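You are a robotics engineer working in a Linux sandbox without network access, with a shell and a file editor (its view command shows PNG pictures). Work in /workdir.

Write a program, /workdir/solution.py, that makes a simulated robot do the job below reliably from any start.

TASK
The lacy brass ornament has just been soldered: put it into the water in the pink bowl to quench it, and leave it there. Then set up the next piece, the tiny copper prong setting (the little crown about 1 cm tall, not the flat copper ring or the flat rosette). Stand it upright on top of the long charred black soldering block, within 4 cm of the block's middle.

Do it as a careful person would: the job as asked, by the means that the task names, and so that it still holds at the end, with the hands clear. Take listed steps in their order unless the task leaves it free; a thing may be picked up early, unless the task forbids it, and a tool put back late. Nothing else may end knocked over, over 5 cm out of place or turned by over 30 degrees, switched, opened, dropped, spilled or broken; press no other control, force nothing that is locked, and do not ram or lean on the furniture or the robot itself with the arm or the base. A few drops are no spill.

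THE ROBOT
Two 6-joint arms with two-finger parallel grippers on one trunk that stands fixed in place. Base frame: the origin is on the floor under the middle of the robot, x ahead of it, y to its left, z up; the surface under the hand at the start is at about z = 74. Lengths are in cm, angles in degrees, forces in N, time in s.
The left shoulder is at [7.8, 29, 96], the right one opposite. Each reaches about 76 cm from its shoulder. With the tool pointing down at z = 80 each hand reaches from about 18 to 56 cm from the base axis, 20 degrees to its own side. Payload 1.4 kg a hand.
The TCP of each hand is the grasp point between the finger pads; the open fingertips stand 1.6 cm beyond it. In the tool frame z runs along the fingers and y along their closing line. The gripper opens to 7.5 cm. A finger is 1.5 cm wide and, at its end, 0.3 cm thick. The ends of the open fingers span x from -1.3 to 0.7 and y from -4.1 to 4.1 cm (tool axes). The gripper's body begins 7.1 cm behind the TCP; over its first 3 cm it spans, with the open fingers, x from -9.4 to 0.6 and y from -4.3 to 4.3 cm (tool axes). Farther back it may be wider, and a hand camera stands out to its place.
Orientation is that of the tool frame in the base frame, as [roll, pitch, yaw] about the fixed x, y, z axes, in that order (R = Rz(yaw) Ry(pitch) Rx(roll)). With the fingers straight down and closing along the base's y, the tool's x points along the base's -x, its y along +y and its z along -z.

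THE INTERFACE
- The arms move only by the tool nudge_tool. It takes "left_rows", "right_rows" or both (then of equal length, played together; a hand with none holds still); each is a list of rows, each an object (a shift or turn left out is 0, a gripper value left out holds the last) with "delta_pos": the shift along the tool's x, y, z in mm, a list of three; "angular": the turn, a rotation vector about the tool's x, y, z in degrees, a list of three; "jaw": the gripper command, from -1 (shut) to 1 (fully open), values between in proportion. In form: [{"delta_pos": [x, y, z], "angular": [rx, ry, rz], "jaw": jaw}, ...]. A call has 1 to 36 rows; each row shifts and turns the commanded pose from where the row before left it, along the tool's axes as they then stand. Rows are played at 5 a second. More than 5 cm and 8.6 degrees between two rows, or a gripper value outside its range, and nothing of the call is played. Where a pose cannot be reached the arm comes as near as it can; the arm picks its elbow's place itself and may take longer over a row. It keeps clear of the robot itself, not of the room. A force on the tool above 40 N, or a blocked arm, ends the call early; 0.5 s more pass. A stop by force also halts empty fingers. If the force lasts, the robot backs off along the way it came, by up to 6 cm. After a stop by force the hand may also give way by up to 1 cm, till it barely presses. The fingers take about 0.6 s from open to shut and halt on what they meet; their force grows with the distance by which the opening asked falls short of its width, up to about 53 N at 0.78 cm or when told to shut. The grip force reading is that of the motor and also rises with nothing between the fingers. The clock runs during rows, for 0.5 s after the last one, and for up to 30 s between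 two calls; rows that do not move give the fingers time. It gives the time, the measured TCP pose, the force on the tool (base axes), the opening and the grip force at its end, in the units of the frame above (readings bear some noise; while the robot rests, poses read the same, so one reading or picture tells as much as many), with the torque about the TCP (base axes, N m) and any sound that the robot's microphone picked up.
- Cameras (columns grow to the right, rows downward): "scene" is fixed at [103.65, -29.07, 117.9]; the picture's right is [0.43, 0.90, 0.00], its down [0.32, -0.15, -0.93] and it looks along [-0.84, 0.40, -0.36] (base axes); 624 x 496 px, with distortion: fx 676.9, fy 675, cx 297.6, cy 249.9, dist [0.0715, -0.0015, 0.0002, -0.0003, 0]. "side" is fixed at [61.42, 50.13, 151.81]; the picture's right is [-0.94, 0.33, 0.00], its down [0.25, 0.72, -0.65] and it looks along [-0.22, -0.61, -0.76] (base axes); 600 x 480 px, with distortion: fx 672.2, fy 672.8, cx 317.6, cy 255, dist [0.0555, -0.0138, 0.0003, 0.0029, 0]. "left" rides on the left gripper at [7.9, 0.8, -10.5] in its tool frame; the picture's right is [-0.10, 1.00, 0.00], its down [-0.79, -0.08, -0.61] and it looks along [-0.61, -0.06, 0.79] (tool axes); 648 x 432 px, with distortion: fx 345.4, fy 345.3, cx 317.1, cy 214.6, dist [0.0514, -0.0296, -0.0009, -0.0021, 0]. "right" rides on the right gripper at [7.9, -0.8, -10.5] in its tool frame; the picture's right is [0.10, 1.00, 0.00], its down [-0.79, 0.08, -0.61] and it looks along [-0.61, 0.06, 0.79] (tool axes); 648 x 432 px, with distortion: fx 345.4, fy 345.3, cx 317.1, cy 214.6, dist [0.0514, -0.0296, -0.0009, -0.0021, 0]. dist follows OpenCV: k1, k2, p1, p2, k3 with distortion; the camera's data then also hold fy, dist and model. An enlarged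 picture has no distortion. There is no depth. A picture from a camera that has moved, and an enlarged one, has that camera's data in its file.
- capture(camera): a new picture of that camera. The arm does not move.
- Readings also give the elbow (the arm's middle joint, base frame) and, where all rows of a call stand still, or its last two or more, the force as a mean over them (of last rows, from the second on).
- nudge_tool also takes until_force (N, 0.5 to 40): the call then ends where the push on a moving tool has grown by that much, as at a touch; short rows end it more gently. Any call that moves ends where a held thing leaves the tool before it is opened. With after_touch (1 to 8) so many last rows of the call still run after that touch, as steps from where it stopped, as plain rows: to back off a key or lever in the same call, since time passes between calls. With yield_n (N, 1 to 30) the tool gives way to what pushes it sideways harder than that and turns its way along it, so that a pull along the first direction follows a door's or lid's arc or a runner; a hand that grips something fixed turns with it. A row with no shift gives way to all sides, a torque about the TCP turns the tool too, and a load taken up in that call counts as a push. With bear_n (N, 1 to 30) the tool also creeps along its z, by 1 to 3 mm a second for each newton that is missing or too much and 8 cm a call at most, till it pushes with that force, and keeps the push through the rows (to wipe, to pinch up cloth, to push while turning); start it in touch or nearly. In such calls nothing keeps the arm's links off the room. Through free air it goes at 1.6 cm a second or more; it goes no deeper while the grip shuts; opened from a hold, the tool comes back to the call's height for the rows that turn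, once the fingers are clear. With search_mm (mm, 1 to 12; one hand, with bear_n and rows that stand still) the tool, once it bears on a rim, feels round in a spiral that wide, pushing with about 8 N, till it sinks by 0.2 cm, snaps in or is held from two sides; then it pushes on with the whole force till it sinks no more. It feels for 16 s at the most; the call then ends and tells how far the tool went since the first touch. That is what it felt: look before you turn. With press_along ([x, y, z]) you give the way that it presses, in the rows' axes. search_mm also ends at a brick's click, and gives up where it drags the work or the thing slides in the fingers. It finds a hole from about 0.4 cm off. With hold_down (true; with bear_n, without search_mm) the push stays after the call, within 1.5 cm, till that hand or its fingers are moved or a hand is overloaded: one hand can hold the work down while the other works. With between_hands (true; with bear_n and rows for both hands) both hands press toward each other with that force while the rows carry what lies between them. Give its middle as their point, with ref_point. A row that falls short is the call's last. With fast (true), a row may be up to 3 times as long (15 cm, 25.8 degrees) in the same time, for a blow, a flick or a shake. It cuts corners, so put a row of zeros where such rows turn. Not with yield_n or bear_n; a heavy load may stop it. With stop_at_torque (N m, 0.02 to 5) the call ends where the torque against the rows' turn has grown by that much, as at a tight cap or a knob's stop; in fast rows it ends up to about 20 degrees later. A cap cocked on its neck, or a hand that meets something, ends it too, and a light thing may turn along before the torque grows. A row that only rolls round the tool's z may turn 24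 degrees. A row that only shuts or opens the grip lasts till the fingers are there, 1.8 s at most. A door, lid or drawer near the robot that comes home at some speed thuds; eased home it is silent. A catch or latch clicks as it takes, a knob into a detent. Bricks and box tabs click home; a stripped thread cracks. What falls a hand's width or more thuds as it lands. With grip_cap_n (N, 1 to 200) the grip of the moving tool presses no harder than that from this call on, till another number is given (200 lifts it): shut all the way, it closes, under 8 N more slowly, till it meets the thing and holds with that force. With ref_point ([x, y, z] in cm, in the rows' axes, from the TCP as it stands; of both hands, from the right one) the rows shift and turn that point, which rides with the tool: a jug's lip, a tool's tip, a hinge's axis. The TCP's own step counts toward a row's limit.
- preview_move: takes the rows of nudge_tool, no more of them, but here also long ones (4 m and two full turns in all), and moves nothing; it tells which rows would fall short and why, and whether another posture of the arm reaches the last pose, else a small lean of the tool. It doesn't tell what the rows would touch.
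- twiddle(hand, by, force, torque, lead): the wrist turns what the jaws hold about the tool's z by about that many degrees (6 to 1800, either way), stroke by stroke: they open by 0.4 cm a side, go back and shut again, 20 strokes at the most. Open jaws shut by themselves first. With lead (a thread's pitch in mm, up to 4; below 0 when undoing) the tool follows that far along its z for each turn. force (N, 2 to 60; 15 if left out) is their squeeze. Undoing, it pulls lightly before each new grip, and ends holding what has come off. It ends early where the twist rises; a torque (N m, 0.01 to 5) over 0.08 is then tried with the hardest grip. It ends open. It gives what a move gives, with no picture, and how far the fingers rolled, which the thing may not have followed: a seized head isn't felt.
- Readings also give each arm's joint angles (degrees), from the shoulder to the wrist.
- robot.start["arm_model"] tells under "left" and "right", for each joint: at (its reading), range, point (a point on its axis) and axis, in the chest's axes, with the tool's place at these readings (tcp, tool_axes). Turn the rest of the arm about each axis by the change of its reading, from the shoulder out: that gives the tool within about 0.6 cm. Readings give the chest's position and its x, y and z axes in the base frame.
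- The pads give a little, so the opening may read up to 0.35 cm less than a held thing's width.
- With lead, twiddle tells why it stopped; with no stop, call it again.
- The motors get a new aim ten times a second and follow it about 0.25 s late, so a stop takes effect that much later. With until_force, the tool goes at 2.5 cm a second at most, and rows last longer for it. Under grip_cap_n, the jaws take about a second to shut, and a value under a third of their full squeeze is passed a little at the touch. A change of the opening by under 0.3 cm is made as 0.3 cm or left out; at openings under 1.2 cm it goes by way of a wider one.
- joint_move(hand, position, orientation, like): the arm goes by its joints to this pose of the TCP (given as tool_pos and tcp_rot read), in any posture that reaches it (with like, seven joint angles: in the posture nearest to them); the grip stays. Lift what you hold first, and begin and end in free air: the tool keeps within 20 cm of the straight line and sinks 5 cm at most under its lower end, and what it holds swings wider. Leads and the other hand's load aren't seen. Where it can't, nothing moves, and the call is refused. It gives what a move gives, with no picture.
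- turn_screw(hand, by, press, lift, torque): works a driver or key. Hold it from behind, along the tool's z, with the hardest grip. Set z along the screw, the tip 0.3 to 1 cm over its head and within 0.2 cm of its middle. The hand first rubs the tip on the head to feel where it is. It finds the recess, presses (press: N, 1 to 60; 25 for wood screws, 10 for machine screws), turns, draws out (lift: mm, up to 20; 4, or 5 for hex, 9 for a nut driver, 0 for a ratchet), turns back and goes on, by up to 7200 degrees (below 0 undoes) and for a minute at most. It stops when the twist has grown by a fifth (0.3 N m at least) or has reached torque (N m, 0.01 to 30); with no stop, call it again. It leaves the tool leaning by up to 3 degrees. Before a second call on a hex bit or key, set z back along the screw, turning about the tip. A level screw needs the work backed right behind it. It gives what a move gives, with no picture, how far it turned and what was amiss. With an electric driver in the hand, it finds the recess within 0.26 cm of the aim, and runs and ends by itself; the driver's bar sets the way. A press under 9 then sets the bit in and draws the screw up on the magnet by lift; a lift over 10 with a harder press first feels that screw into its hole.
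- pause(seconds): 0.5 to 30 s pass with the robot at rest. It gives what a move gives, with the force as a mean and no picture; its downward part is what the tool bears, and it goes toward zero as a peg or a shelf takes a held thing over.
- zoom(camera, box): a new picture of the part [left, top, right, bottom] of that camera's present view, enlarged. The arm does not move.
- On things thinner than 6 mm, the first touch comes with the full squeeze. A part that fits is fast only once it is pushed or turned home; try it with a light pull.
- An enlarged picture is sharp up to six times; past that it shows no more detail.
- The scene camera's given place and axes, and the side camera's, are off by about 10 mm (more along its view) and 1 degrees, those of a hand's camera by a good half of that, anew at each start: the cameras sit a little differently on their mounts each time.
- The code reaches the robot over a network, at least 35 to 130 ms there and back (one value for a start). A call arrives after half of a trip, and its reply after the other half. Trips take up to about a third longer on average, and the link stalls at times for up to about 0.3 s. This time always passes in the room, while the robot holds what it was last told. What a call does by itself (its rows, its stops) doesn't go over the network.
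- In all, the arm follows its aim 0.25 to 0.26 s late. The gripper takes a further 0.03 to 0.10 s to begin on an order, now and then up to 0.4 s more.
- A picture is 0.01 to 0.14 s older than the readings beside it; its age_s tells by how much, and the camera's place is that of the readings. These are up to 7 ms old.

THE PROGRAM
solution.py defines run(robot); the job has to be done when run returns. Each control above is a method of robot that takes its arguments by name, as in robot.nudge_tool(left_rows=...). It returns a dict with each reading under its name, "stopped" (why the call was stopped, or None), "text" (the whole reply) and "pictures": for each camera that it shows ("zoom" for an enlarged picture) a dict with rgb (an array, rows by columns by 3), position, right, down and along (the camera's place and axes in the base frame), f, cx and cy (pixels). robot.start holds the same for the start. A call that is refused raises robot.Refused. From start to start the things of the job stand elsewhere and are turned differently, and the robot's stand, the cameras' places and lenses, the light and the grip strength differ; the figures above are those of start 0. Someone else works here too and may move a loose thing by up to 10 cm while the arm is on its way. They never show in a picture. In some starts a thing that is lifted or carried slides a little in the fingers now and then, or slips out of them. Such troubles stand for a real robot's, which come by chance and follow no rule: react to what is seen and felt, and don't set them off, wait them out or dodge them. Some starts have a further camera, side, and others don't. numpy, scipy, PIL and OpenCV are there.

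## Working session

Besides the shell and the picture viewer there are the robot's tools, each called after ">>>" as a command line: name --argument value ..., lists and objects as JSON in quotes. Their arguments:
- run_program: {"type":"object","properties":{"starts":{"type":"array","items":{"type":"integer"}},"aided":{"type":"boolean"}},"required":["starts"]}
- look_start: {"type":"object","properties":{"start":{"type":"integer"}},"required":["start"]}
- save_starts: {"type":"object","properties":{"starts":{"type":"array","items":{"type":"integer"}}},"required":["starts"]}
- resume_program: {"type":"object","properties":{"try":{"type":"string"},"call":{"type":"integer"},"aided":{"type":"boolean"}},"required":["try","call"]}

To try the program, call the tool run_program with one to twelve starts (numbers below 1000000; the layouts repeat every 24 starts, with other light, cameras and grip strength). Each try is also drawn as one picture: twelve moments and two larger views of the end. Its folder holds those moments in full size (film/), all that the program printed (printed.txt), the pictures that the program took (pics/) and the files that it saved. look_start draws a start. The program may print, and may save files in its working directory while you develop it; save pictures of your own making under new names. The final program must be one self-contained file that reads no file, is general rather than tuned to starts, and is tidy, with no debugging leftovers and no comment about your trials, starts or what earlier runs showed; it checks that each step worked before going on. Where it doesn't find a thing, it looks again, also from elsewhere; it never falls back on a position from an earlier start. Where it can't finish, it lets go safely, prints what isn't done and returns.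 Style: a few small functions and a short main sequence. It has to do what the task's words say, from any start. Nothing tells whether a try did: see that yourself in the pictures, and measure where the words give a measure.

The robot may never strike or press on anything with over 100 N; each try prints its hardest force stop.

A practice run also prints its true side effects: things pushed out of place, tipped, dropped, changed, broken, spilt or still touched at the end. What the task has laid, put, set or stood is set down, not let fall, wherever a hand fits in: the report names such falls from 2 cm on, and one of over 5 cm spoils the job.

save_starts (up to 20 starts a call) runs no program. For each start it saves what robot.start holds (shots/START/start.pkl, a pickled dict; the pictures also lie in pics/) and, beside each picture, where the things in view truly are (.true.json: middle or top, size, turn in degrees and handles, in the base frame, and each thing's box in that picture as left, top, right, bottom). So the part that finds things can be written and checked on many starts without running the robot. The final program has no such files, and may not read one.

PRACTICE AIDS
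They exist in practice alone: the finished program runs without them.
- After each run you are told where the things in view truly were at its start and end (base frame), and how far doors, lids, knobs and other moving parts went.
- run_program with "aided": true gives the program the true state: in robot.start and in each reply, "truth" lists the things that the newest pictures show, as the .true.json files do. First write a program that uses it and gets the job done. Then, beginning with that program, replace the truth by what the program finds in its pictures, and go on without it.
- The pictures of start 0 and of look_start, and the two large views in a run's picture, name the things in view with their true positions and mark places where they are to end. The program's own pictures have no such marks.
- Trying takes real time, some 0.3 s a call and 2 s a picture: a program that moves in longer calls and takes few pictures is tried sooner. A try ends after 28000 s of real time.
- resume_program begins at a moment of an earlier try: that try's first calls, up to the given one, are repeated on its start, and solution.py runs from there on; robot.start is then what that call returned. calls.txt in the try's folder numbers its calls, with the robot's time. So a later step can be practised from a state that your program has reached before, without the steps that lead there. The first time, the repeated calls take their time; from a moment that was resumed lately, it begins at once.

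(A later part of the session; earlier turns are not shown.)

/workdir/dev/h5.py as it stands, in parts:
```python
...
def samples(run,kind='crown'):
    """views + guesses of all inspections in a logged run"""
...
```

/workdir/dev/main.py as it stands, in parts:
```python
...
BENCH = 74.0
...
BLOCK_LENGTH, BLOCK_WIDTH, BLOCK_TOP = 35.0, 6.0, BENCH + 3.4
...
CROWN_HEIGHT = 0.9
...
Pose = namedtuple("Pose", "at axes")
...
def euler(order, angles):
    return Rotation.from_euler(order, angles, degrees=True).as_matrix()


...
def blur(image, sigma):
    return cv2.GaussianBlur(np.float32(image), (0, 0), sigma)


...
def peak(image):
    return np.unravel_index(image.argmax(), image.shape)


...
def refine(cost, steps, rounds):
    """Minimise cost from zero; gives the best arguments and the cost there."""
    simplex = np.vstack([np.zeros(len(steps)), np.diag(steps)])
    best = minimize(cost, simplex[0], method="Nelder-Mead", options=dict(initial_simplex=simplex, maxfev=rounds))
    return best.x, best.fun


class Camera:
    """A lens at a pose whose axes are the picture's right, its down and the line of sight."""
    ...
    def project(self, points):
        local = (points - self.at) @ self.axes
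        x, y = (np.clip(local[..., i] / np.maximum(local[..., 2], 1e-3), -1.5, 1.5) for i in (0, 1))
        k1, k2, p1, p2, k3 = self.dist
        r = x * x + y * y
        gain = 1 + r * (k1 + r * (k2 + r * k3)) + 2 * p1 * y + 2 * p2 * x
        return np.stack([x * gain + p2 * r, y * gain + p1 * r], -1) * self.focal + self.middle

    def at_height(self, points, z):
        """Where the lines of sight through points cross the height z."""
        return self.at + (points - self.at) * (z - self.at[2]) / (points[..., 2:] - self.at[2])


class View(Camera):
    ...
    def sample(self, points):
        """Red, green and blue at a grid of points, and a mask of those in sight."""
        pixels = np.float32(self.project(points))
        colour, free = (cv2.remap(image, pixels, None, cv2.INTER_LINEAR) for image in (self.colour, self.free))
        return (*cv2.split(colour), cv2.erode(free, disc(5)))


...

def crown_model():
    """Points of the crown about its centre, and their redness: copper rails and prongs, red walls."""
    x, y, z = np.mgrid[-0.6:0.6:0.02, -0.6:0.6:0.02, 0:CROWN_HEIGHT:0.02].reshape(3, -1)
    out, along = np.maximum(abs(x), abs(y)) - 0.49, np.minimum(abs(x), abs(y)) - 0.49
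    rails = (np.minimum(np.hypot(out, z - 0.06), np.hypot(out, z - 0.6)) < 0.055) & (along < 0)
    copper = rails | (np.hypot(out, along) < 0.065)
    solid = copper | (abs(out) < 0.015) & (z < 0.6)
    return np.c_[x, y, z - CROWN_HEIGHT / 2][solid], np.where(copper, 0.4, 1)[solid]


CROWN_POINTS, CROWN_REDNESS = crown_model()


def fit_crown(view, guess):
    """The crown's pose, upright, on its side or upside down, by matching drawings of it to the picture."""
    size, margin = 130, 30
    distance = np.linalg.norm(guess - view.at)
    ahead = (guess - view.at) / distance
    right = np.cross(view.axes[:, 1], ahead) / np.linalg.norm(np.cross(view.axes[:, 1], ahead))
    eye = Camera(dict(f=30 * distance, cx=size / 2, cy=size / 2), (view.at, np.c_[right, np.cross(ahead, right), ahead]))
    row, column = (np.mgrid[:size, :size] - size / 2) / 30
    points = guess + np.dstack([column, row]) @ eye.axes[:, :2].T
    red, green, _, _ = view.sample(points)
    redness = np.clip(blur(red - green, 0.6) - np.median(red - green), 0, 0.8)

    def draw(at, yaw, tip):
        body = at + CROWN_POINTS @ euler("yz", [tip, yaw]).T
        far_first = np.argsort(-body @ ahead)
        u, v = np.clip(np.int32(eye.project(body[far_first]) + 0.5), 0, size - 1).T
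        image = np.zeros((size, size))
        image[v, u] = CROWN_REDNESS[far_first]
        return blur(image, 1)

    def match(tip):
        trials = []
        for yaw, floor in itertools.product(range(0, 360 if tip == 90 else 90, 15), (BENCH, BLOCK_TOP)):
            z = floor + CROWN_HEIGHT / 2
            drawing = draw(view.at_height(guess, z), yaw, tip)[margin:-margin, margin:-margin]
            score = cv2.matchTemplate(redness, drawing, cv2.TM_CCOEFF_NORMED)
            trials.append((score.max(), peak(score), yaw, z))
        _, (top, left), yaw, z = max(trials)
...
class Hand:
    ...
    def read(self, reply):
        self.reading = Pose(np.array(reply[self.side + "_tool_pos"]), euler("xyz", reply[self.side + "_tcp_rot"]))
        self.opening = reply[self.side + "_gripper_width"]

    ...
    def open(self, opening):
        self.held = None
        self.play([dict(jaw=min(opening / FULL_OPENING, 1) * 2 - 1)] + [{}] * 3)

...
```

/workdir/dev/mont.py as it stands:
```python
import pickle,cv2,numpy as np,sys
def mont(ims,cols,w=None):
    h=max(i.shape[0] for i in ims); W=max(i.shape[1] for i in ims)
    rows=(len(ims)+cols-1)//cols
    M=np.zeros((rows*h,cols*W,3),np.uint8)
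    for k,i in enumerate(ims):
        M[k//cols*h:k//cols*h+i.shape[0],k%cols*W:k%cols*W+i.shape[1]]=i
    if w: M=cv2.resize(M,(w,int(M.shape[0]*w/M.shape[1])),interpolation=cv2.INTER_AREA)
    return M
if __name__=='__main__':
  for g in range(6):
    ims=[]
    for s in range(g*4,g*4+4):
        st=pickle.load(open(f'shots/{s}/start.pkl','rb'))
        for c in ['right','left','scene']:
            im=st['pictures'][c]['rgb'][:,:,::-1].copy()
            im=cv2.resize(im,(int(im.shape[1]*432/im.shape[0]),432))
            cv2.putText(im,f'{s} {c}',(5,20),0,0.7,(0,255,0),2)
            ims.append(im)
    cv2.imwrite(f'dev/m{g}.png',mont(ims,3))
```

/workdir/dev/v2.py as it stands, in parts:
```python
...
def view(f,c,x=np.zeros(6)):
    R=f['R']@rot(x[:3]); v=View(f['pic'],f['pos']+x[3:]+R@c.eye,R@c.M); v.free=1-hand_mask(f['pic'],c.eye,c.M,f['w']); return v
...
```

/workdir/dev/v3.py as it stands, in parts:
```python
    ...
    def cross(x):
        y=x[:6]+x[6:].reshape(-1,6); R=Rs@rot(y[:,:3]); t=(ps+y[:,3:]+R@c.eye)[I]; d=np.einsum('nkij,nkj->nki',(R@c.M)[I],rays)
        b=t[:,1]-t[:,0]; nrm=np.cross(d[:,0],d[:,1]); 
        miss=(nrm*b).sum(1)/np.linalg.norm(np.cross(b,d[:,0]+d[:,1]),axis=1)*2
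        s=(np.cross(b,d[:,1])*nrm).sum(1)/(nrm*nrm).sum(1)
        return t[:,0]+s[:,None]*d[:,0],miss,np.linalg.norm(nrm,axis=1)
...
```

```bash
cd /workdir && sed -n 400,800p dev/main.py; cat dev/build.sh dev/o.sh dev/h5.py
```

```text
        u, v = np.clip(np.int32(eye.project(body[far_first]) + 0.5), 0, size - 1).T
        image = np.zeros((size, size))
        image[v, u] = CROWN_REDNESS[far_first]
        return blur(image, 1)

    def match(tip):
        trials = []
        for yaw, floor in itertools.product(range(0, 360 if tip == 90 else 90, 15), (BENCH, BLOCK_TOP)):
            z = floor + CROWN_HEIGHT / 2
            drawing = draw(view.at_height(guess, z), yaw, tip)[margin:-margin, margin:-margin]
            score = cv2.matchTemplate(redness, drawing, cv2.TM_CCOEFF_NORMED)
            trials.append((score.max(), peak(score), yaw, z))
        _, (top, left), yaw, z = max(trials)
        at = view.at_height(points[top - margin + size // 2, left - margin + size // 2], z)
        window = np.s_[top:top + size - 2 * margin, left:left + size - 2 * margin]
        moves = np.c_[eye.axes[:, :2], at - view.at]
        x, cost = refine(lambda x: -np.corrcoef(draw(at + moves @ x[:3], yaw + x[3], tip)[window].ravel(),
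                                                redness[window].ravel())[0, 1], [0.04, 0.04, 0.05, 7], 120)
        return -cost, Pose(at + moves @ x[:3], euler("yz", [tip, yaw + x[3]]))

    fits = list(map(match, (0, 90, 180)))
    print('   crown', np.array([f[0] for f in fits]))  # DBG
    score, pose = max(fits, key=lambda fit: fit[0])
    return pose if score > 0.85 else None


# ---------------------------------------------------------------- the hands

def posture(yaw, tilt):
    """Tool axes with the fingers pointing down, tilted toward the direction yaw."""
    return euler("yz", [-tilt, yaw]) @ np.diag([-1.0, 1.0, -1.0])


class Hand:
    """One arm with its gripper and camera. The places it is sent to are those of PAD."""

    def __init__(self, robot, side):
        self.robot, self.side = robot, side
        self.base = robot.start["chest position"] + np.r_[robot.start["arm_model"][side]["point"][0][:2], 0]
        self.lean, self.held = np.zeros(3), None
        self.read(robot.start)
        self.lens = robot.start["pictures"][side]
        to_tool = self.reading.axes.T
        axes = Rotation.from_matrix(to_tool @ np.c_[self.lens["right"], self.lens["down"], self.lens["along"]])
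        self.mount = self.given_mount = Pose(to_tool @ (self.lens["position"] - self.reading.at), axes.as_matrix())

    def read(self, reply):
        self.reading = Pose(np.array(reply[self.side + "_tool_pos"]), euler("xyz", reply[self.side + "_tcp_rot"]))
        self.opening = reply[self.side + "_gripper_width"]

    def frame(self):
        """Axes of the vertical plane in which the arm lies."""
        return euler("z", bearing(self.reading.at + self.reading.axes @ WRIST - self.base))

    def tool(self):
        return Pose(self.reading.at, turn(self.frame() @ self.lean) @ self.reading.axes)

    def pad(self):
        return self.reading.at + self.tool().axes @ PAD

    def reaches(self, at, axes):
        """Whether the arm's length and its wrist's pitch and roll allow this pose, with some to spare."""
        wrist = at + axes @ (WRIST - PAD) - self.base
        frame = euler("z", bearing(wrist))
        (out, _, up), local = wrist @ frame, frame.T @ turn(-frame @ self.lean) @ axes
        pitch = np.arctan2(local[0, 2], -local[2, 2])
        out, up = out - SHOULDER - WRIST_LINK * np.sin(pitch), up + WRIST_LINK * np.cos(pitch)
        span = np.hypot(out, up)
        if not 15 < span < UPPER_ARM + FOREARM - 0.9:
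            return False
        slope = np.arctan2(up, out) - np.arccos((span ** 2 + FOREARM ** 2 - UPPER_ARM ** 2) / (2 * span * FOREARM))
        return np.degrees(slope - pitch) < 8 and local[1, 1] > -0.3

    def play(self, rows, **options):
        reply = self.robot.nudge_tool(**{self.side + "_rows": rows}, **options)
        self.read(reply)
        if reply["stopped"]: print("STOP", reply["stopped"])  # DBG
        if self.held and self.opening < 0.4:
            raise Mishap(f"the {self.held.name} slipped out of the fingers")

    def move(self, shift, twist=np.zeros(3), pace=3.0):
        """Shift and turn the tool's aim, by vectors in the base frame."""
        count = int(np.ceil(max(1, np.linalg.norm(shift) / pace, np.degrees(np.linalg.norm(twist)) / (2 * pace))))
        start = self.reading.axes
        rows = [dict(delta_pos=(10 * shift / count @ turn(twist * i / count) @ start).tolist(),
                     angular=np.degrees(twist / count @ start).tolist()) for i in range(count)]
        for first in range(0, count, 36):
            self.play(rows[first:first + 36])

    def go(self, at, axes=None, slack=0.5):
        """Move to a pose, and make up for what the soft joints fall short."""
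        axes = self.tool().axes if axes is None else axes
        for gain in (1, 0.8, 0.7, 0.6, 0.6):
            twist = Rotation.from_matrix(axes @ self.tool().axes.T).as_rotvec()
            if np.linalg.norm(at - self.pad()) < slack and np.linalg.norm(twist) < 0.04:
                break
            self.move(gain * (at - axes @ PAD - self.reading.at), gain * twist, pace=1.5 if self.held else 3.0)
        print("   go", self.side[0], at, "err", self.pad() - at, gain)  # DBG

    def lower(self, at):
        """Step down toward at until there, or until the tool no longer follows because it touches."""
        heights, follows = [self.pad()[2]], True
        while heights[-1] > at[2] + 0.1 and len(heights) < 40:
            error = at - self.pad()
            self.move(np.r_[0.4 * follows * error[:2], max(error[2], -0.4)])
            heights.append(self.pad()[2])
            follows = heights[-2] - heights[-1] > 0.15
            if len(heights) > 7 and heights[-5] - heights[-1] < 0.35 and heights[-1] > at[2] + 0.4:
                self.move(1.2 * UP)
                break
        print("   lower", np.array(heights), "err", self.pad() - at)  # DBG

    def rise(self, z):
        if self.pad()[2] < z - 0.5:
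            self.go(np.r_[self.pad()[:2], z])

    def open(self, opening):
        self.held = None
        self.play([dict(jaw=min(opening / FULL_OPENING, 1) * 2 - 1)] + [{}] * 3)

    def grip(self, kind):
        self.play([dict(jaw=-1)] + [{}] * 3, grip_cap_n=kind.force)
        self.play([{}] * 2)
        print("   grip", self.opening)  # DBG
        if not kind.widths[0] < self.opening < kind.widths[1]:
            raise Mishap(f"the fingers missed the {kind.name}")
        self.held = kind

    def visit(self, x, y, z, yaw, tilt):
        """Go to a high pose, given for the left hand and mirrored for the right."""
        mirror = np.sign(self.base[1])
        self.go(np.array([x, mirror * y, z]), posture(mirror * yaw, tilt), slack=1.5)

    def capture(self):
        return self.robot.capture(camera=self.side)["pictures"][self.side]

    def look(self):
        return View(self.capture(), self.tool(), self.mount, self.opening)

    def look_at(self, at, half):
        """An enlarged view of what lies within half of a place; None if that is out of the picture."""
        tool, size = self.tool(), np.array(self.lens["rgb"].shape[1::-1])
        camera = Camera(self.lens, Pose(tool.at + tool.axes @ self.mount.at, tool.axes @ self.mount.axes))
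        pixel = camera.project(at)
        if (pixel < 0).any() or (pixel > size).any():
            return None
        reach = np.minimum(max(45, half * camera.focal[0] / np.linalg.norm(at - camera.at)) * size / size[1], size / 2)
        middle = np.clip(pixel, reach, size - reach)
        box = np.r_[middle - reach, middle + reach].astype(int).tolist()
        return View(self.robot.zoom(camera=self.side, box=box)["pictures"]["zoom"], tool, self.mount, self.opening)


# ---------------------------------------------------------------- the job

ORNAMENT = Kind("ornament", spot_ornament, fit_ornament, half=6, opening=6.6, force=15, widths=(3.8, 5.5),
                pad_height=1.05, press=0, carry=BOWL_RIM + 3.3, turns=(0, 10, 20, 160, 170, 180))
CROWN = Kind("crown", spot_crown, fit_crown, half=2.6, opening=3.2, force=12, widths=(0.55, 1.7),
             pad_height=0, press=1.5, carry=BOWL_RIM + 1.7, turns=range(0, 181, 15))


def survey(hand):
    """Calibrate the hand on pictures from several lookouts, and find the bowl and the block in them."""
    hand.rise(CLEAR)
    pictures, readings, frames = [], [], []
    for lookout in LOOKOUTS:
        hand.visit(*lookout)
        if not pictures:
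            hand.open(FULL_OPENING)
        pictures.append(hand.capture())
        readings.append(hand.reading)
        frames.append(hand.frame())
    hand.mount = fit_mount(pictures, hand.given_mount, hand.opening)

    def views(tools):
        return [View(picture, tool, hand.mount, hand.opening) for picture, tool in zip(pictures, tools)]

    hand.lean, tools, cloud = adjust(readings, np.array(frames), hand.mount, *match_views(views(readings)))
    seen = views(tools)
    score, bowl = max(map(find_bowl, seen), key=lambda found: found[0])
    print("survey", hand.side, hand.mount.at, np.degrees(hand.lean), len(cloud), "bowl", score, bowl)  # DBG
    return Scene(bowl if score > 0.6 else None, find_block(seen, cloud), seen)


def inspect(hand, kind, guess):
    view = hand.look_at(guess, kind.half)
    thing = view and kind.fit(view, guess)
    print("  seen", kind.name, "guess", guess, thing and (thing.at, thing.at - hand.pad(), round(bearing(thing.axes[:, 1]) - 90), thing.axes[:, 2]))  # DBG
    return thing


def search(hand, kind, expected=()):
    """Look for a thing from here, then from one lookout after another; expected places come first."""
    for lookout in [None] + LOOKOUTS + FURTHER_LOOKOUTS:
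        if lookout:
            hand.visit(*lookout)
        for guess in [*expected, *kind.spot(hand.look())]:
            thing = inspect(hand, kind, guess)
            if thing:
                return thing
    raise Mishap(f"the {kind.name} is nowhere to be seen")


def crowding(at, axes, opening, scene):
    """How far the gripper in this pose comes too near the bench, the bowl and the block."""
    sections = np.array([np.interp(np.arange(-1, 6.6, 0.75), -FINGER[:, 0], column) for column in FINGER.T]).T
    points = at + (np.vstack([finger(-1, opening, sections), finger(1, opening, sections), CAMERA]) - PAD) @ axes.T
    gaps = [points[:, 2] - BENCH]
    if scene.bowl is not None:
        inside, *outside = np.linalg.norm((np.vstack([at, points]) - scene.bowl)[:, :2], axis=1) - BOWL_RADIUS
        gaps.append(np.maximum(points[:, 2] - BOWL_RIM, np.sign(inside) * np.array(outside)))
    if scene.block:
        local = (points - scene.block.at) @ scene.block.axes
        gaps.append(np.c_[abs(local[:, :2]) - [BLOCK_LENGTH / 2, BLOCK_WIDTH / 2], local[:, 2]].max(1))
    wanted = np.minimum(1.2, 0.5 * (points[:, 2] - at[2]))
    return np.maximum(wanted - np.min(gaps, 0), 0).max()


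def choose(hand, at, options, opening, scene):
    """Of options (cost, yaw, tilt), the cheapest yaw and tilt within reach that keep the gripper clear."""
    def total(option):
        cost, yaw, tilt = option
        axes, aside = posture(yaw, tilt), abs((yaw - bearing(at - hand.base) + 180) % 360 - 180)
        short = sum(not hand.reaches(np.r_[at[:2], z], axes) for z in (at[2], CLEAR))
        return cost + 0.05 * aside + 40 * crowding(at, axes, opening, scene) + 500 * short

    best = min(options, key=total)
    print("  choose", np.array(best), round(total(best), 1), "crowding", round(crowding(at, posture(*best[1:]), opening, scene), 2))  # DBG
    return best[1:]


def level_tilt(thing, yaw, tilt):
    """The tilt at which a thing gripped with this yaw and tilt would stand upright."""
    forward, _, up = thing.axes[:, 2] @ euler("z", yaw)
    return tilt + (np.degrees(np.arctan2(forward, up)) + 190) % 360 - 190


def grasps(kind, thing):
    """Ways to grip a thing (cost, yaw, tilt): square to it, and so that it can be set down upright."""
    square = bearing(thing.axes[:, 1]) - 90
    for angle, sign, tilt in itertools.product(kind.turns, (-1, 1), TILTS):
        yaw = square + sign * angle
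        level = level_tilt(thing, yaw, tilt)
        askew = abs((angle + 45) % 90 - 45) + 90 * abs(thing.axes[:, 2] @ posture(yaw, tilt)[:, 1])
        yield 0.4 * askew + 0.4 * abs(tilt - 10) + abs(level - np.clip(level, TILTS[0], TILTS[-1])), yaw, tilt


def pick(hand, kind, thing, scene):
    """Close in on a thing, watching it all the way, and lift it. Gives the tilt to set it down with."""
    def target():
        return thing.at + kind.pad_height * thing.axes[:, 2]

    yaw, tilt = choose(hand, target(), grasps(kind, thing), kind.opening, scene)
    hand.open(kind.opening)
    for height in (max(6, CLEAR - target()[2] - 1), 3.5, 1.8) + (0,) * 4:
        if height:
            hand.go(target() + height * UP, posture(yaw, tilt), slack=0.15 + 0.1 * height)
        else:
            hand.go(target() + 1.8 * UP, slack=0.6)
            hand.lower(target() - kind.press * UP)
        seen = inspect(hand, kind, thing.at)
        if not seen or np.linalg.norm(seen.at - thing.at) > 1.5 + 0.3 * height:
            raise Mishap(f"the {kind.name} has moved")
        thing = seen
        if not height and np.linalg.norm(target() - hand.pad()) < 0.4:
            break
    if np.linalg.norm(target() - hand.pad()) > 0.9:
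        raise Mishap(f"the fingers do not get to the {kind.name}")
    hand.grip(kind)
    hand.rise(kind.carry)
    hand.look_at(hand.pad(), kind.half)  # DBG
    return level_tilt(thing, yaw, tilt)


def carry(hand, at, level, scene):
    """Bring the held thing over a place, as level as the arm's reach allows."""
    options = [(abs(tilt - level), bearing(at - hand.base) + angle, tilt)
               for angle in range(-75, 76, 15) for tilt in [*TILTS, np.clip(level, TILTS[0], TILTS[-1])]]
    hand.go(np.r_[at[:2], hand.held.carry], posture(*choose(hand, at, options, hand.opening + 1.8, scene)))
    hand.look_at(hand.pad(), hand.held.half)  # DBG


def set_down(hand, at):
    """Lower the held thing until it rests on what lies under at, and let go of it."""
    hand.go(at + 1.8 * UP, slack=0.4)
    hand.lower(np.r_[at[:2], BENCH - 1])
    hand.look_at(hand.pad(), hand.held.half)  # DBG
    hand.open(hand.opening + 1.8)
    hand.rise(CLEAR)


def quench(hand):
    """One round of the first step: True if the ornament lies in the bowl, else an attempt to put it there."""
    scene = survey(hand)
    if scene.bowl is None:
        raise Mishap("the bowl is nowhere to be seen")
    print("  lace", np.array([lace_in_water(view, scene.bowl) for view in scene.views]))  # DBG
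    if np.median([lace_in_water(view, scene.bowl) for view in scene.views]) > 0.36:
        return True
    ornament = search(hand, ORNAMENT)
    level = pick(hand, ORNAMENT, ornament, scene)
    for _ in range(4):
        at = np.r_[scene.bowl[:2], BOWL_FLOOR + ORNAMENT.pad_height]
        carry(hand, at, level, scene)
        score, bowl = find_bowl(hand.look())
        print("  bowl", score, bowl)  # DBG
        if score > 0.55 and np.linalg.norm((bowl - at)[:2]) < 1.2:
            return set_down(hand, np.r_[bowl[:2], at[2]])
        scene = scene._replace(bowl=bowl if score > 0.25 else scene.bowl)
    at = ornament.at + ORNAMENT.pad_height * UP
    carry(hand, at, level, scene)
    set_down(hand, at)
    raise Mishap("the bowl was not found under the hand")


def set_up(hand):
    """One round of the second step: True if the crown stands in place, else an attempt to stand it there."""
    scene = survey(hand)
    if not scene.block:
        raise Mishap("the block is nowhere to be seen")
    middle = scene.block.at + CROWN_HEIGHT / 2 * UP
    crown = search(hand, CROWN, [middle])
    if crown.axes[2, 2] > 0.9 and np.linalg.norm(crown.at - middle) < 3 and abs(crown.at - middle)[2] < 1.4:
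        return True
    carry(hand, middle, pick(hand, CROWN, crown, scene), scene)
    set_down(hand, middle)


def persist(hand, step):
    """Repeat a step until it is seen to be done; gives what stood in the way if it never is."""
    trouble = "it did not stay in place"
    for _ in range(ROUNDS):
        try:
            if step(hand):
                return None
        except Mishap as mishap:
            trouble = mishap
            print("!", mishap)  # DBG
            hand.open(hand.opening + 1.8)
    return trouble


def run(robot):
    left, right = Hand(robot, "left"), Hand(robot, "right")
    left.visit(*PARK)
    for hand, step, job in ((right, quench, "quenching the ornament and setting up the crown"), (left, set_up, "setting up the crown")):
        trouble = persist(hand, step)
        hand.rise(CLEAR)
        hand.visit(*PARK)
        if trouble:
            return print(f"Not done: {job}, since {trouble}.")
    print("Done: the ornament lies in the water and the crown stands on the block.")
#!/bin/bash
cd /workdir
if [ "$1" = final ]; then grep -v '# DBG' dev/main.py > solution.py; else cat dev/main.py dev/wrap.py > solution.py; fi
python3 -c "import ast;ast.parse(open('solution.py').read())" && wc -l solution.py
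#!/bin/bash
# compact view of a run's log
sed -E 's/array\(//g; s/\]\)/]/g; s/ +/ /g; s/\[ /[/g; s/ \]/]/g; s/ call [0-9]+//g' /workdir/runs/$1/out.txt | grep -vE '^ ?(\[pic [0-9]+\])? ?go . \[[-0-9. ]+ 9[0-9]\.\]' | cut -c1-${2:-170}
import sys,re,pickle; sys.path.insert(0,'/workdir/dev')
import main
from main import *
from v1 import frames
from mont import mont
np.set_printoptions(precision=2,suppress=True,linewidth=200)
def nums(s): return np.array([float(x) for x in re.findall(r'-?\d+\.?\d*(?:e-?\d+)?',s)])
def samples(run,kind='crown'):
    """views + guesses of all inspections in a logged run"""
    F=frames(run); txt=open(f'/workdir/runs/{run}/out.txt').read(); cal={}; out=[]; j=None
    for line in txt.split('\n'):
        m=re.findall(r'\[pic (\d+)',line)
        if m: j=int(m[-1])
        m=re.search(r'survey (\w+) (\[.*?\]) (\[.*?\])',line)
        if m:
            h=m[1]; Fs=F[j-4:j+1]; f=Fs[0]; p=f['pic']; g=Pose(f['R'].T@(p['position']-f['pos']),Rotation.from_matrix(f['R'].T@np.c_[p['right'],p['down'],p['along']]).as_matrix())
            if h not in cal and (h=='left')==(kind=='crown'): cal[h]=fit_mount([x['pic'] for x in Fs],g,7.5),np.radians(nums(m[3]))
        m=re.search(r'seen '+kind+r' guess (\[.*?\]) (.*)',line)
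        if m and F[j]['zoom']:
            f=F[j]; mo,lean=cal[f['hand']]; A=euler('z',bearing((f['pos']+f['R']@WRIST)[:2]-[6,30 if f['hand']=='left' else -30]))
            out.append(dict(run=run,j=j,view=View(f['pic'],Pose(f['pos'],turn(A@lean)@f['R']),mo,f['w']),guess=nums(m[1]),res=None if 'None' in m[2] else nums(m[2]),f=f))
    return out
def patch(view,guess,size=130):
    d=np.linalg.norm(guess-view.at); ahead=(guess-view.at)/d; right=np.cross(view.axes[:,1],ahead); right/=np.linalg.norm(right)
    eye=Camera(dict(f=30*d,cx=size/2,cy=size/2),(view.at,np.c_[right,np.cross(ahead,right),ahead]))
    row,col=(np.mgrid[:size,:size]-size/2)/30; return eye,view.sample(guess+np.dstack([col,row])@eye.axes[:,:2].T)
if __name__=='__main__':
    ims=[]; D=[]
    for run in ('008_start2','008_start7','008_start15'):
        for s in samples(run):
            if s['res'] is None: continue
            X=s['res'][:3]; eye,(r,g,b,fr)=patch(s['view'],X,70); q=r-g; q-=np.median(q); y=g-b; y-=np.median(y); g=g-np.median(g)
            D.append((tuple([eye.at,eye.axes,eye.focal[0]]),X,s['res'][6],np.dstack([q,y,g]),s['f']['truth']['copper prong setting']['centre'][2]))
            ims.append(np.hstack([cv2.applyColorMap(np.uint8(np.clip(k,0,1)*255),cv2.COLORMAP_TURBO) for k in (q/.9,y/.9+.2,g/2+.5)]))
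    pickle.dump(D,open('crowns.pkl','wb')); cv2.imwrite('a.png',cv2.resize(mont(ims,4),None,fx=2,fy=2)); print(len(D))
```

```bash
cd /workdir/dev && cat wrap.py && python3 h5.py && nproc && ls ../runs
```

```text
# ---- development wrapper ----
_run = run
def run(robot):
    import pickle, traceback, contextlib, sys
    np.set_printoptions(precision=2, suppress=True, linewidth=200)
    log = [('start', {}, robot.start)]
    class Spy:
        start = robot.start
        Refused = robot.Refused
        def __getattr__(self, name):
            def call(**k):
                r = getattr(robot, name)(**k)
                log.append((name, k, r))
                if name in ('capture', 'zoom'): print('  [pic', sum(l[0] in ('capture', 'zoom') for l in log) - 1, 'call', len(log) - 1, end=']')
                return r
            return call
    try:
        with open('out.txt', 'w') as f, contextlib.redirect_stdout(f):
            _run(Spy())
    except Exception:
        traceback.print_exc(file=sys.stdout)
    finally:
        pickle.dump(log, open('log.pkl', 'wb'))
    print(''.join(l for l in open('out.txt') if l.startswith(('STOP', 'touch', 'Not', 'Done', '!')))[:1500])
24
2
003_start0
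004_start0
005_start0
006_start10
006_start14
006_start15
006_start2
006_start23
006_start7
007_start2
007_start7
008_start15
008_start2
008_start7
```

View /workdir/dev/a.png

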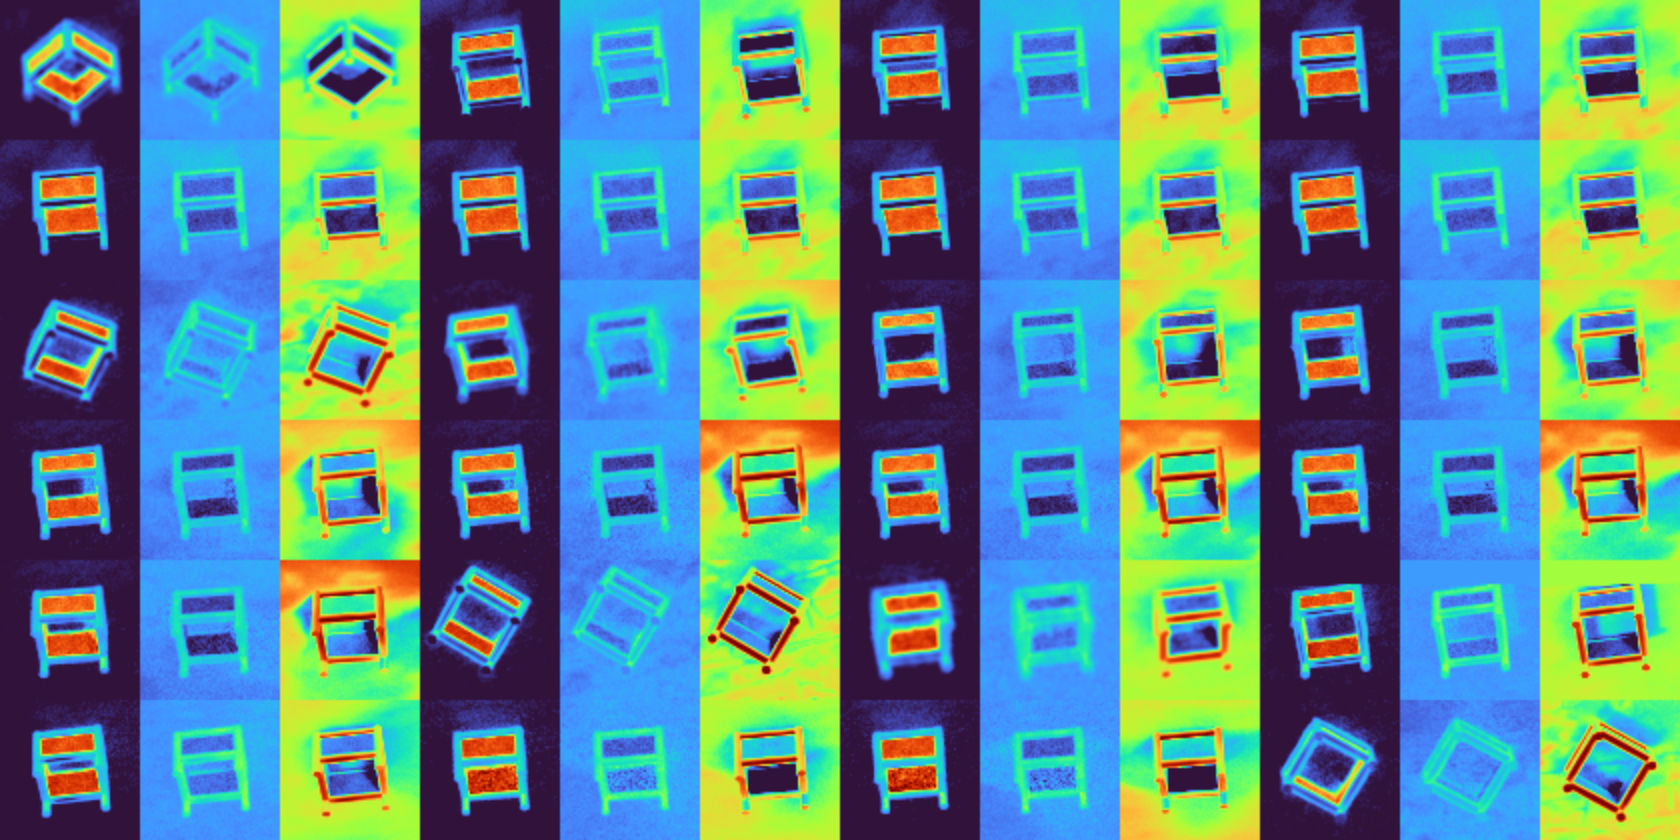

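```bash
cd /workdir/dev && cat > h6.py <<'E'
import pickle,sys
from main import *
np.set_printoptions(precision=3,suppress=True,linewidth=200)
D=pickle.load(open('crowns.pkl','rb'))
G=np.mgrid[-0.6:0.6:0.015,-0.6:0.6:0.015,-0.0:1.0:0.015].reshape(3,-1)
def model(p):
    h,z1,z2,rr,rp,top,ho=p[:7]
    x,y,z=G
    out,along=np.maximum(abs(x),abs(y)),np.minimum(abs(x),abs(y))
    rails=(np.minimum(np.hypot(out-h,z-z1),np.hypot(out-h,z-z2))<rr)&(along<h)
    copper=rails|((np.hypot(out-h-ho,along-h-ho)<rp)&(z<top))
    solid=copper|(abs(out-h)<0.012)&(z<z2)&(z>z1)
    return np.c_[x,y,z-0.45][solid],copper[solid]
def draw(M,eye,at,yaw,col,S=70):
    body=at+M[0]@euler('z',yaw).T; o=np.argsort(-body@eye.axes[:,2])
    u,v=np.clip(np.int32(eye.project(body[o])*2+1),0,2*S-1).T
    im=np.zeros((2*S,2*S,2),np.float32); im[v,u]=np.where(M[1][o,None],col[0],col[1])
    return blur(cv2.resize(im,(S,S),interpolation=cv2.INTER_AREA),1)
col=np.array([[0.3,0.22],[0.72,-0.1]])
def cost(M,d,x,col=col):
    (at,axes,f),X,yaw,im,zt=d; eye=Camera(dict(f=f,cx=35,cy=35),(at,axes))
    moves=np.c_[axes[:,:2],X-at]
    a=draw(M,eye,X+moves@x[:3],yaw+x[3],col); b=blur(im[...,:2],.6)
    w=np.array([1,2.]); a=(a-a.mean((0,1)))*w; b=(b-b.mean((0,1)))*w
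    return -(a*b).sum()/np.sqrt((a*a).sum()*(b*b).sum())
use=[0,1,2,4,8,10,12,14,17,20,21,23]
p=np.array([.49,.06,.6,.055,.065,.9,0.]); xs={i:np.zeros(4) for i in use}
for it in range(4):
    M=model(p)
    for i in use:
        dx,c=refine(lambda x:cost(M,D[i],xs[i]+x),[.03,.03,.02,3],70); xs[i]=xs[i]+dx
    print(it,np.array([cost(M,D[i],xs[i]) for i in use]),flush=True)
    def tot(dp):
        q=p.copy(); q[1:]+=dp; M=model(q); return np.mean([cost(M,D[i],xs[i]) for i in use])
    dp,c=refine(tot,[.02,.02,.01,.01,.03,.015],70); p[1:]+=dp; print(p,c,flush=True)
for i in use:
    (at,axes,f),X,yaw,im,zt=D[i]; Y=X+np.c_[axes[:,:2],X-at]@xs[i][:3]
    print(i,'dz',round(Y[2]-zt,2),'ratio',round((at[2]-zt)/(at[2]-Y[2]),3),round(at[2]-zt,1))
E
time python3 h6.py
```

```text
0 [-0.89  -0.913 -0.914 -0.906 -0.864 -0.918 -0.924 -0.924 -0.867 -0.958 -0.958 -0.839]
[0.49  0.069 0.609 0.052 0.056 0.913 0.007] -0.9120654662395369
1 [-0.899 -0.922 -0.923 -0.916 -0.87  -0.925 -0.933 -0.935 -0.877 -0.962 -0.961 -0.845]
[0.49  0.069 0.619 0.052 0.056 0.913 0.007] -0.9148595374250198
2 [-0.902 -0.924 -0.925 -0.915 -0.87  -0.927 -0.936 -0.938 -0.878 -0.964 -0.961 -0.846]
[0.49  0.069 0.621 0.052 0.056 0.913 0.014] -0.9166398888855856
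3 [-0.907 -0.924 -0.926 -0.918 -0.872 -0.928 -0.936 -0.939 -0.878 -0.966 -0.963 -0.847]
[0.49  0.069 0.621 0.052 0.056 0.913 0.014] -0.9171453987792009
0 dz -1.01 ratio 0.97 32.9
1 dz -0.42 ratio 0.973 15.0
2 dz -0.53 ratio 0.954 10.8
4 dz -0.43 ratio 0.948 7.8
8 dz -0.72 ratio 0.977 30.0
10 dz 0.47 ratio 1.028 17.3
12 dz 0.33 ratio 1.029 11.8
14 dz 0.45 ratio 1.046 10.4
17 dz -0.22 ratio 0.992 28.7
20 dz -0.8 ratio 0.926 10.0
21 dz -0.82 ratio 0.908 8.1
23 dz -0.57 ratio 0.981 29.5
real	0m38.819s
user	0m37.371s
sys	0m1.631s
```

```bash
cd /workdir/dev && python3 - <<'E'
s=open('main.py').read()
old=s[s.index('def crown_model():'):s.index('# ---------------------------------------------------------------- the hands')]
new='''def crown_model():
    """Points of the crown about its centre, and their redness and yellowness: copper wires, red walls."""
    x, y, z = np.mgrid[-0.59:0.6:0.02, -0.59:0.6:0.02, 0:CROWN_HEIGHT + 0.01:0.02].reshape(3, -1)
    out, along = np.maximum(abs(x), abs(y)) - 0.485, np.minimum(abs(x), abs(y)) - 0.485
    rails = (np.minimum(np.hypot(out, z - 0.065), np.hypot(out, z - 0.61)) < 0.05) & (along < 0)
    wires = rails | (np.hypot(out - 0.01, along - 0.01) < 0.055)
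    solid = wires | (abs(out) < 0.016) & (z < 0.6)
    return np.c_[x, y, z - CROWN_HEIGHT / 2][solid], np.where(wires[solid, None], [0.3, 0.45], [0.72, -0.2])


CROWN_POINTS, CROWN_TINTS = crown_model()


def fit_crown(view, guess):
    """The crown's pose, upright, on its side or upside down, by matching drawings of it to the picture."""
    size, margin = 130, 35
    distance = np.linalg.norm(guess - view.at)
    ahead = (guess - view.at) / distance
    right = np.cross(view.axes[:, 1], ahead) / np.linalg.norm(np.cross(view.axes[:, 1], ahead))
    axes = np.c_[right, np.cross(ahead, right), ahead]
    eye = Camera(dict(f=30 * distance, cx=size / 2, cy=size / 2), (view.at, axes))
    row, column = (np.mgrid[:size, :size] - size / 2) / 30
    points = guess + np.dstack([column, row]) @ axes[:, :2].T
    red, green, blue, _ = view.sample(points)
    tints = blur(np.dstack([red - green, 2 * (green - blue)]), 0.6)
    tints = np.clip(tints - np.median(tints, (0, 1)), -0.4, 0.8)
    tints -= blur(tints, 8) * np.float32([0, 1])

    def draw(at, yaw, tip):
        body = at + CROWN_POINTS @ euler("yz", [tip, yaw]).T
        far_first = np.argsort(-body @ ahead)
        u, v = np.clip(np.int32(eye.project(body[far_first]) + 0.5), 0, size - 1).T
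        image = np.zeros((size, size, 2))
        image[v, u] = CROWN_TINTS[far_first]
        return blur(image, 1) - blur(image, 8) * np.float32([0, 1])

    def match(tip):
        trials = []
        for yaw, floor in itertools.product(range(0, 360 if tip == 90 else 90, 15), (BENCH, BLOCK_TOP)):
            z = floor + CROWN_HEIGHT / 2
            drawing = draw(view.at_height(guess, z), yaw, tip)[margin:-margin, margin:-margin]
            score = cv2.matchTemplate(tints, drawing, cv2.TM_CCOEFF_NORMED)
            trials.append((score.max(), peak(score), yaw, z))
        _, (top, left), yaw, z = max(trials)
        at = view.at_height(points[top - margin + size // 2, left - margin + size // 2], z)
        window = np.s_[top:top + size - 2 * margin, left:left + size - 2 * margin]
        moves = np.c_[axes[:, :2], at - view.at]

        def unlike(x):
            drawing = draw(at + moves @ x[:3], yaw + x[3], tip)[window]
            return -cv2.matchTemplate(tints[window], drawing, cv2.TM_CCOEFF_NORMED)[0, 0]

        x, cost = refine(unlike, [0.04, 0.04, 0.05, 7], 120)
        return -cost, Pose(at + moves @ x[:3], euler("yz", [tip, yaw + x[3]]))

    fits = list(map(match, (0, 90, 180)))
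    print('   crown', np.array([f[0] for f in fits]))  # DBG
    score, pose = max(fits, key=lambda fit: fit[0])
    return pose if score > 0.7 else None


'''
s=s.replace(old,new); open('main.py','w').write(s)
E
cat > h7.py <<'E'
import sys,time
from h5 import *
for run in sys.argv[1:]:
    for s in samples(run):
        t=time.time(); P=fit_crown(s['view'],s['guess']); tr=np.array(s['f']['truth']['copper prong setting']['centre']) if s['f'].get('truth') and 'copper prong setting' in s['f']['truth'] else np.zeros(3)
        print('\033[F' if 0 else '',run,s['j'],'old',s['res'] is not None, P and (P.at-tr, round(s['view'].at[2]-tr[2],1)),round(time.time()-t,1))
E
python3 h7.py 008_start2 008_start7 008_start15 | paste - - | sed 's/array//g; s/np.float64//g'
```

```text
   crown [0.2  0.21 0.19]	 008_start2 28 old False None 1.3
   crown [0.25 0.52 0.3 ]	 008_start2 29 old False None 1.3
   crown [0.91 0.71 0.86]	 008_start2 30 old True (([ 0.17,  0.92, -0.68]), (32.9)) 1.3
   crown [0.92 0.77 0.88]	 008_start2 31 old True (([ 0.15,  0.49, -0.22]), (15.0)) 1.3
   crown [0.93 0.9  0.89]	 008_start2 32 old True (([ 0.02,  0.33, -0.37]), (10.8)) 1.3
   crown [0.93 0.85 0.88]	 008_start2 33 old True (([-0.05,  0.34, -0.34]), (9.1)) 1.2
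   crown [0.93 0.68 0.89]	 008_start2 34 old True (([-0.05,  0.45, -0.28]), (7.8)) 1.2
   crown [0.93 0.67 0.9 ]	 008_start2 35 old True (([ 0.03,  0.47, -0.36]), (7.6)) 1.3
   crown [0.93 0.68 0.89]	 008_start2 36 old True (([ 0.01,  0.46, -0.4 ]), (7.4)) 1.3
   crown [0.94 0.68 0.9 ]	 008_start2 37 old True (([ 0.02,  0.52, -0.37]), (7.1)) 1.3
   crown [0.86 0.64 0.84]	 008_start2 47 old True (([ 0. ,  0.7, -0.5]), (30.0)) 1.3
   crown [0.2  0.22 0.14]	 008_start7 26 old False None 1.3
   crown [0.93 0.75 0.88]	 008_start7 27 old True (([-0.35, -1.23,  0.13]), (32.9)) 1.3
   crown [0.95 0.63 0.89]	 008_start7 28 old True (([ 0.03, -1.08,  0.59]), (17.3)) 1.3
   crown [0.95 0.75 0.89]	 008_start7 29 old True (([-0.08, -1.01,  0.53]), (13.7)) 1.3
   crown [0.95 0.84 0.89]	 008_start7 30 old True (([-0.15, -0.98,  0.48]), (11.8)) 1.3
   crown [0.95 0.89 0.9 ]	 008_start7 31 old True (([-0.16, -0.92,  0.47]), (10.4)) 1.3
   crown [0.95 0.89 0.9 ]	 008_start7 32 old True (([-0.03, -1.03,  0.44]), (10.4)) 1.2
   crown [0.95 0.91 0.9 ]	 008_start7 33 old True (([-0.22, -1.08,  0.52]), (10.2)) 1.3
   crown [0.96 0.9  0.9 ]	 008_start7 34 old True (([-0.27, -1.17,  0.63]), (10.1)) 1.3
   crown [0.87 0.58 0.85]	 008_start7 44 old True (([-0.3 , -1.43, -0.06]), (28.7)) 1.4
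   crown [0.18 0.19 0.15]	 008_start15 26 old False None 1.2
   crown [0.33 0.6  0.42]	 008_start15 27 old False None 1.3
   crown [0.35 0.53 0.36]	 008_start15 28 old False None 1.2
   crown [0.59 0.5  0.48]	 008_start15 29 old False None 1.2
   crown [0.19 0.2  0.15]	 008_start15 31 old False None 1.2
   crown [0.92 0.88 0.88]	 008_start15 32 old True (([ 0.95,  1.25, -1.  ]), (34.0)) 1.2
   crown [0.95 0.7  0.88]	 008_start15 33 old True (([ 0.29,  0.27, -0.46]), (15.5)) 1.2
   crown [0.96 0.91 0.9 ]	 008_start15 34 old True (([ 0.1 , -0.06, -0.58]), (10.0)) 1.2
   crown [0.96 0.74 0.92]	 008_start15 35 old True (([ 0.13, -0.02, -0.68]), (8.1)) 1.2
   crown [0.96 0.71 0.93]	 008_start15 36 old True (([ 0.08,  0.02, -0.62]), (7.0)) 1.2
   crown [0.86 0.53 0.81]	 008_start15 46 old True (([-0.06,  0.83, -0.07]), (29.5)) 1.2
```

```bash
cd /workdir && ls runs/006_start15; python3 - <<'E'
import pickle,numpy as np
L=pickle.load(open('runs/006_start15/log.pkl','rb'))
for i,(n,k,r) in enumerate(L):
    if n=='nudge_tool' and r['stopped']:
        for j in range(i-2,i+3):
            n,k,r=L[j]; print(j,n,r.get('clock'),r.get('right_tool_pos'),r.get('right_gripper_width'),r.get('right_finger_force'),r['stopped'])
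        print(L[i][2]['text'][:600])
E
cat runs/006_start15/printed.txt | head -30; dev/o.sh 008_start15 200
```

```text
calls.txt
film
film.png
log.pkl
out.txt
pics
printed.txt
solution.py
32 nudge_tool 28.9 [34.74, -0.15, 83.69] 4.88 0.1 None
33 capture None None None None None
34 nudge_tool 30.8 [35.07, 0.02, 84.11] 1.82 0.1 stopped in row 1 (right hand): the held thing left the tool; the commanded pose is now the measured one
35 capture None None None None None
36 nudge_tool 34.6 [48.79, -3.13, 78.03] 0.0 44.8 None
clock: 30.8
left_tool_pos: [28.24, 30.19, 99.13]
left_tcp_rot: [179.2, 0.2, -179.7]
left_ft_force: [0.1, 0.5, 0.0]
left_wrist_torque: [-0.01, -0.02, 0.04]
left_gripper_width: 7.5
left_finger_force: 0.0
left_joint angles: [0.0, -1.4, 0.0, 103.4, 77.8, 90.8, 0.3]
left_elbow: [7.29, 29.98, 122.4]
right_tool_pos: [35.07, 0.02, 84.11]
right_tcp_rot: [179.1, 9.6, -91.4]
right_ft_force: [-2.7, -2.9, -0.8]
right_wrist_torque: [-0.01, -0.01, -0.02]
right_gripper_width: 1.82
right_finger_force: 0.1
right_joint angles: [47.1, 38.3, 0.0, 84.3, 50.8, 83.0, -41.2]
right_elbow: [18.49, -16.61, 116.7]
right j
STOPPED stopped in row 1 (right hand): the held thing left the tool; the commanded pose is now the measured one
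touch z err -0.30314618466469767
touch z err -0.27314618466471074

 [pic 4]survey right [7.58 -0.48 -9.74] [-1.96 -2.44 -0.41] 1164 bowl 1.505864 [48.83 -3.5 79.6]
 block 0.9421741 [34.27 7.24 77.43] 99.0
 lace [0.21 0.24 0.25 0.25 0.23]
 [pic 5] [pic 6] beads 0.41 0.376 4.9
 seen ornament guess [35.62 0.75 77.4] ([35.41, 1.39, 77.3], [1.72, 11.79, -18.99], -96, [-0.01, -0.01, 1.])
 choose [0.19 -275.66 10.] 2.1 crowding 0.0
 go r [35.41 1.38 84.35] err [-0.09 0.38 0.16] 0.7
 [pic 7] beads 0.408 0.362 6.6
 seen ornament guess [35.41 1.39 77.3] ([35.65, 1.26, 77.44], [0.34, -0.5 , -7.07], -95, [-0.01, -0.01, 1.])
 go r [35.65 1.24 81.99] err [0.08 0.11 0.2] 0.8
 [pic 8] beads 0.437 0.368 8.2
 seen ornament guess [35.65 1.26 77.44] ([35.58, 1.27, 77.43], [-0.15, -0.08, -4.76], -96, [-0.01, -0.01, 1.])
 go r [35.57 1.26 80.28] err [-0.03 -0.08 -0.03] 0.8
 [pic 9] beads 0.435 0.409 10.3
 seen ornament guess [35.58 1.27 77.43] ([35.55, 1.27, 77.42], [0.01, 0.09, -2.82], -96, [-0.01, -0.01, 1.])
 go r [35.54 1.26 80.27] err [-0.01 -0.08 -0.03] 1
 lower [80.25 80. 79.57 79.14 78.71 78.44] err [-0.09 -0.14 -0.04]
 [pic 10] beads 0.421 0.38 8.5
 seen ornament guess [35.55 1.27 77.42] ([35.53, 1.32, 77.43], [0.08, 0.2 , -1.01], -95, [-0.01, -0.02, 1.])
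 grip 4.76
 go r [35.43 1.16 82.9] err [0.01 -0.02 -0.11] 0.7
 [pic 11] choose [0. 31.76 9.06] 0.0 crowding 0.0
 go r [48.83 -3.5 82.9] err [0.32 0.12 0.3] 0.7
 [pic 12] [pic 13] bowl 0.8780558 [49. -3.5 79.6]
 go r [49. -3.5 77.15] err [-0. 0.01 0.36] 0.8
 lower [77.51 77.01 76.69 76.27 75.88 75.44 75.29 75.22 75.13 75.09] err [0.02 0.04 2.13]
 [pic 14] go r [48.92 -3.54 83.1] err [0.13 -0.08 0.02] 0.7
 [pic 19]survey right [7.58 -0.48 -9.72] [-2.18 -2.59 -0.16] 1348 bowl 1.4709804 [48.83 -3.5 79.6]
 block 0.97485 [33.55 11.3 77.38] 99.0
 lace [0.51 0.68 0.73 0.73 0.7]
 [pic 24]survey left [7.92 0.61 -10.43] [0.05 -3.77 0.96] 1036 bowl 1.509313 [49. -1.83 79.6]
 block 1.0171175 [33.57 12.27 77.39] 100.50000000000001
 [pic 25] [pic 26] crown [0.24 0.25 0.23]
 seen crown guess [33.57 12.27 77.84] None
 [pic 27] crown [0.54 0.84 0.6]
 seen crown guess [38.75 31.62 74.45] None
 [pic 28] crown [0.6 0.72 0.68]
 seen crown guess [40.75 26.25 74.45] None
 [pic 29] crown [0.82 0.79 0.81]
 seen crown guess [43.5 -11.88 74.45] None
 [pic 30] [pic 31] crown [0.24 0.23 0.23]
 seen crown guess [33.57 12.27 77.84] None
 [pic 32] crown [0.97 0.93 0.94]
 seen crown guess [58.62 22.38 74.45] ([60.74, 22.68, 73.04], [32.36, 6.81, -23.71], 2, [0., 0., 1.])
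 choose [6. 1.71 25.] 47.8 crowding 1.03
 go l [60.74 22.68 82.1] err [0.18 -0.32 0.85] 0.8
 [pic 33] crown [0.97 0.82 0.92]
 seen crown guess [60.74 22.68 73.04] ([59.86, 21.65, 73.58], [-1.06, -0.71, -9.37], 2, [0., 0., 1.])
 go l [59.86 21.65 77.08] err [0.19 0.43 0.16] 0.8
 [pic 34] crown [0.98 0.96 0.94]
 seen crown guess [59.86 21.65 73.58] ([59.5 , 21.32, 73.74], [-0.55, -0.75, -3.5], 0, [0., -0., 1.])
 go l [59.5 21.32 75.54] err [-0.2 0.05 -0.24] 0.7
 [pic 35] crown [0.98 0.86 0.95]
 seen crown guess [59.5 21.32 73.74] ([59.48, 21.37, 73.7], [0.18, -0. , -1.59], 1, [0., 0., 1.])
 go l [59.48 21.37 75.5] err [-0.18 0. -0.21] 1
 lower [75.3 74.98 74.36 74.11 74.11 74.1 74.09 74.08] err [-0.04 -0.02 1.91]
 [pic 36] crown [0.98 0.87 0.96]
 seen crown guess [59.48 21.37 73.7] ([59.39, 21.42, 73.79], [-0.05, 0.06, -0.33], 1, [0., 0., 1.])
 grip 1.07
 go l [59.97 21.21 81.3] err [-0.06 -0.03 -0.24] 0.7
 [pic 37] choose [0. -32.71 25.] 0.0 crowding 0.0
 go l [33.57 12.27 81.3] err [0.09 -0.02 0.21] 0.7
 [pic 38] go l [33.57 12.27 79.64] err [0.06 -0.03 -0.01] 0.7
 lower [79.63 79.12 78.82 78.38 77.99 77.6 77.46 77.45 77.46 77.43] err [0.12 -0.1 4.44]
 [pic 39] go l [33.95 12.44 83.1] err [-0.17 0.04 -0.09] 0.7
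 [pic 44]survey left [7.93 0.62 -10.46] [0.26 -3.78 1.1] 1072 bowl 1.485801 [49.17 -1.83 79.6]
 block 1.0088793 [33.64 12.25 77.4] 100.50000000000001
 [pic 45] [pic 46] crown [0.91 0.66 0.85]
 seen crown guess [33.64 12.25 77.85] ([33.49, 12.49, 77.12], [-0.13, 2.19, -19.31], 57, [0., 0., 1.])
Done: the ornament lies in the water and the crown stands on the block.
```

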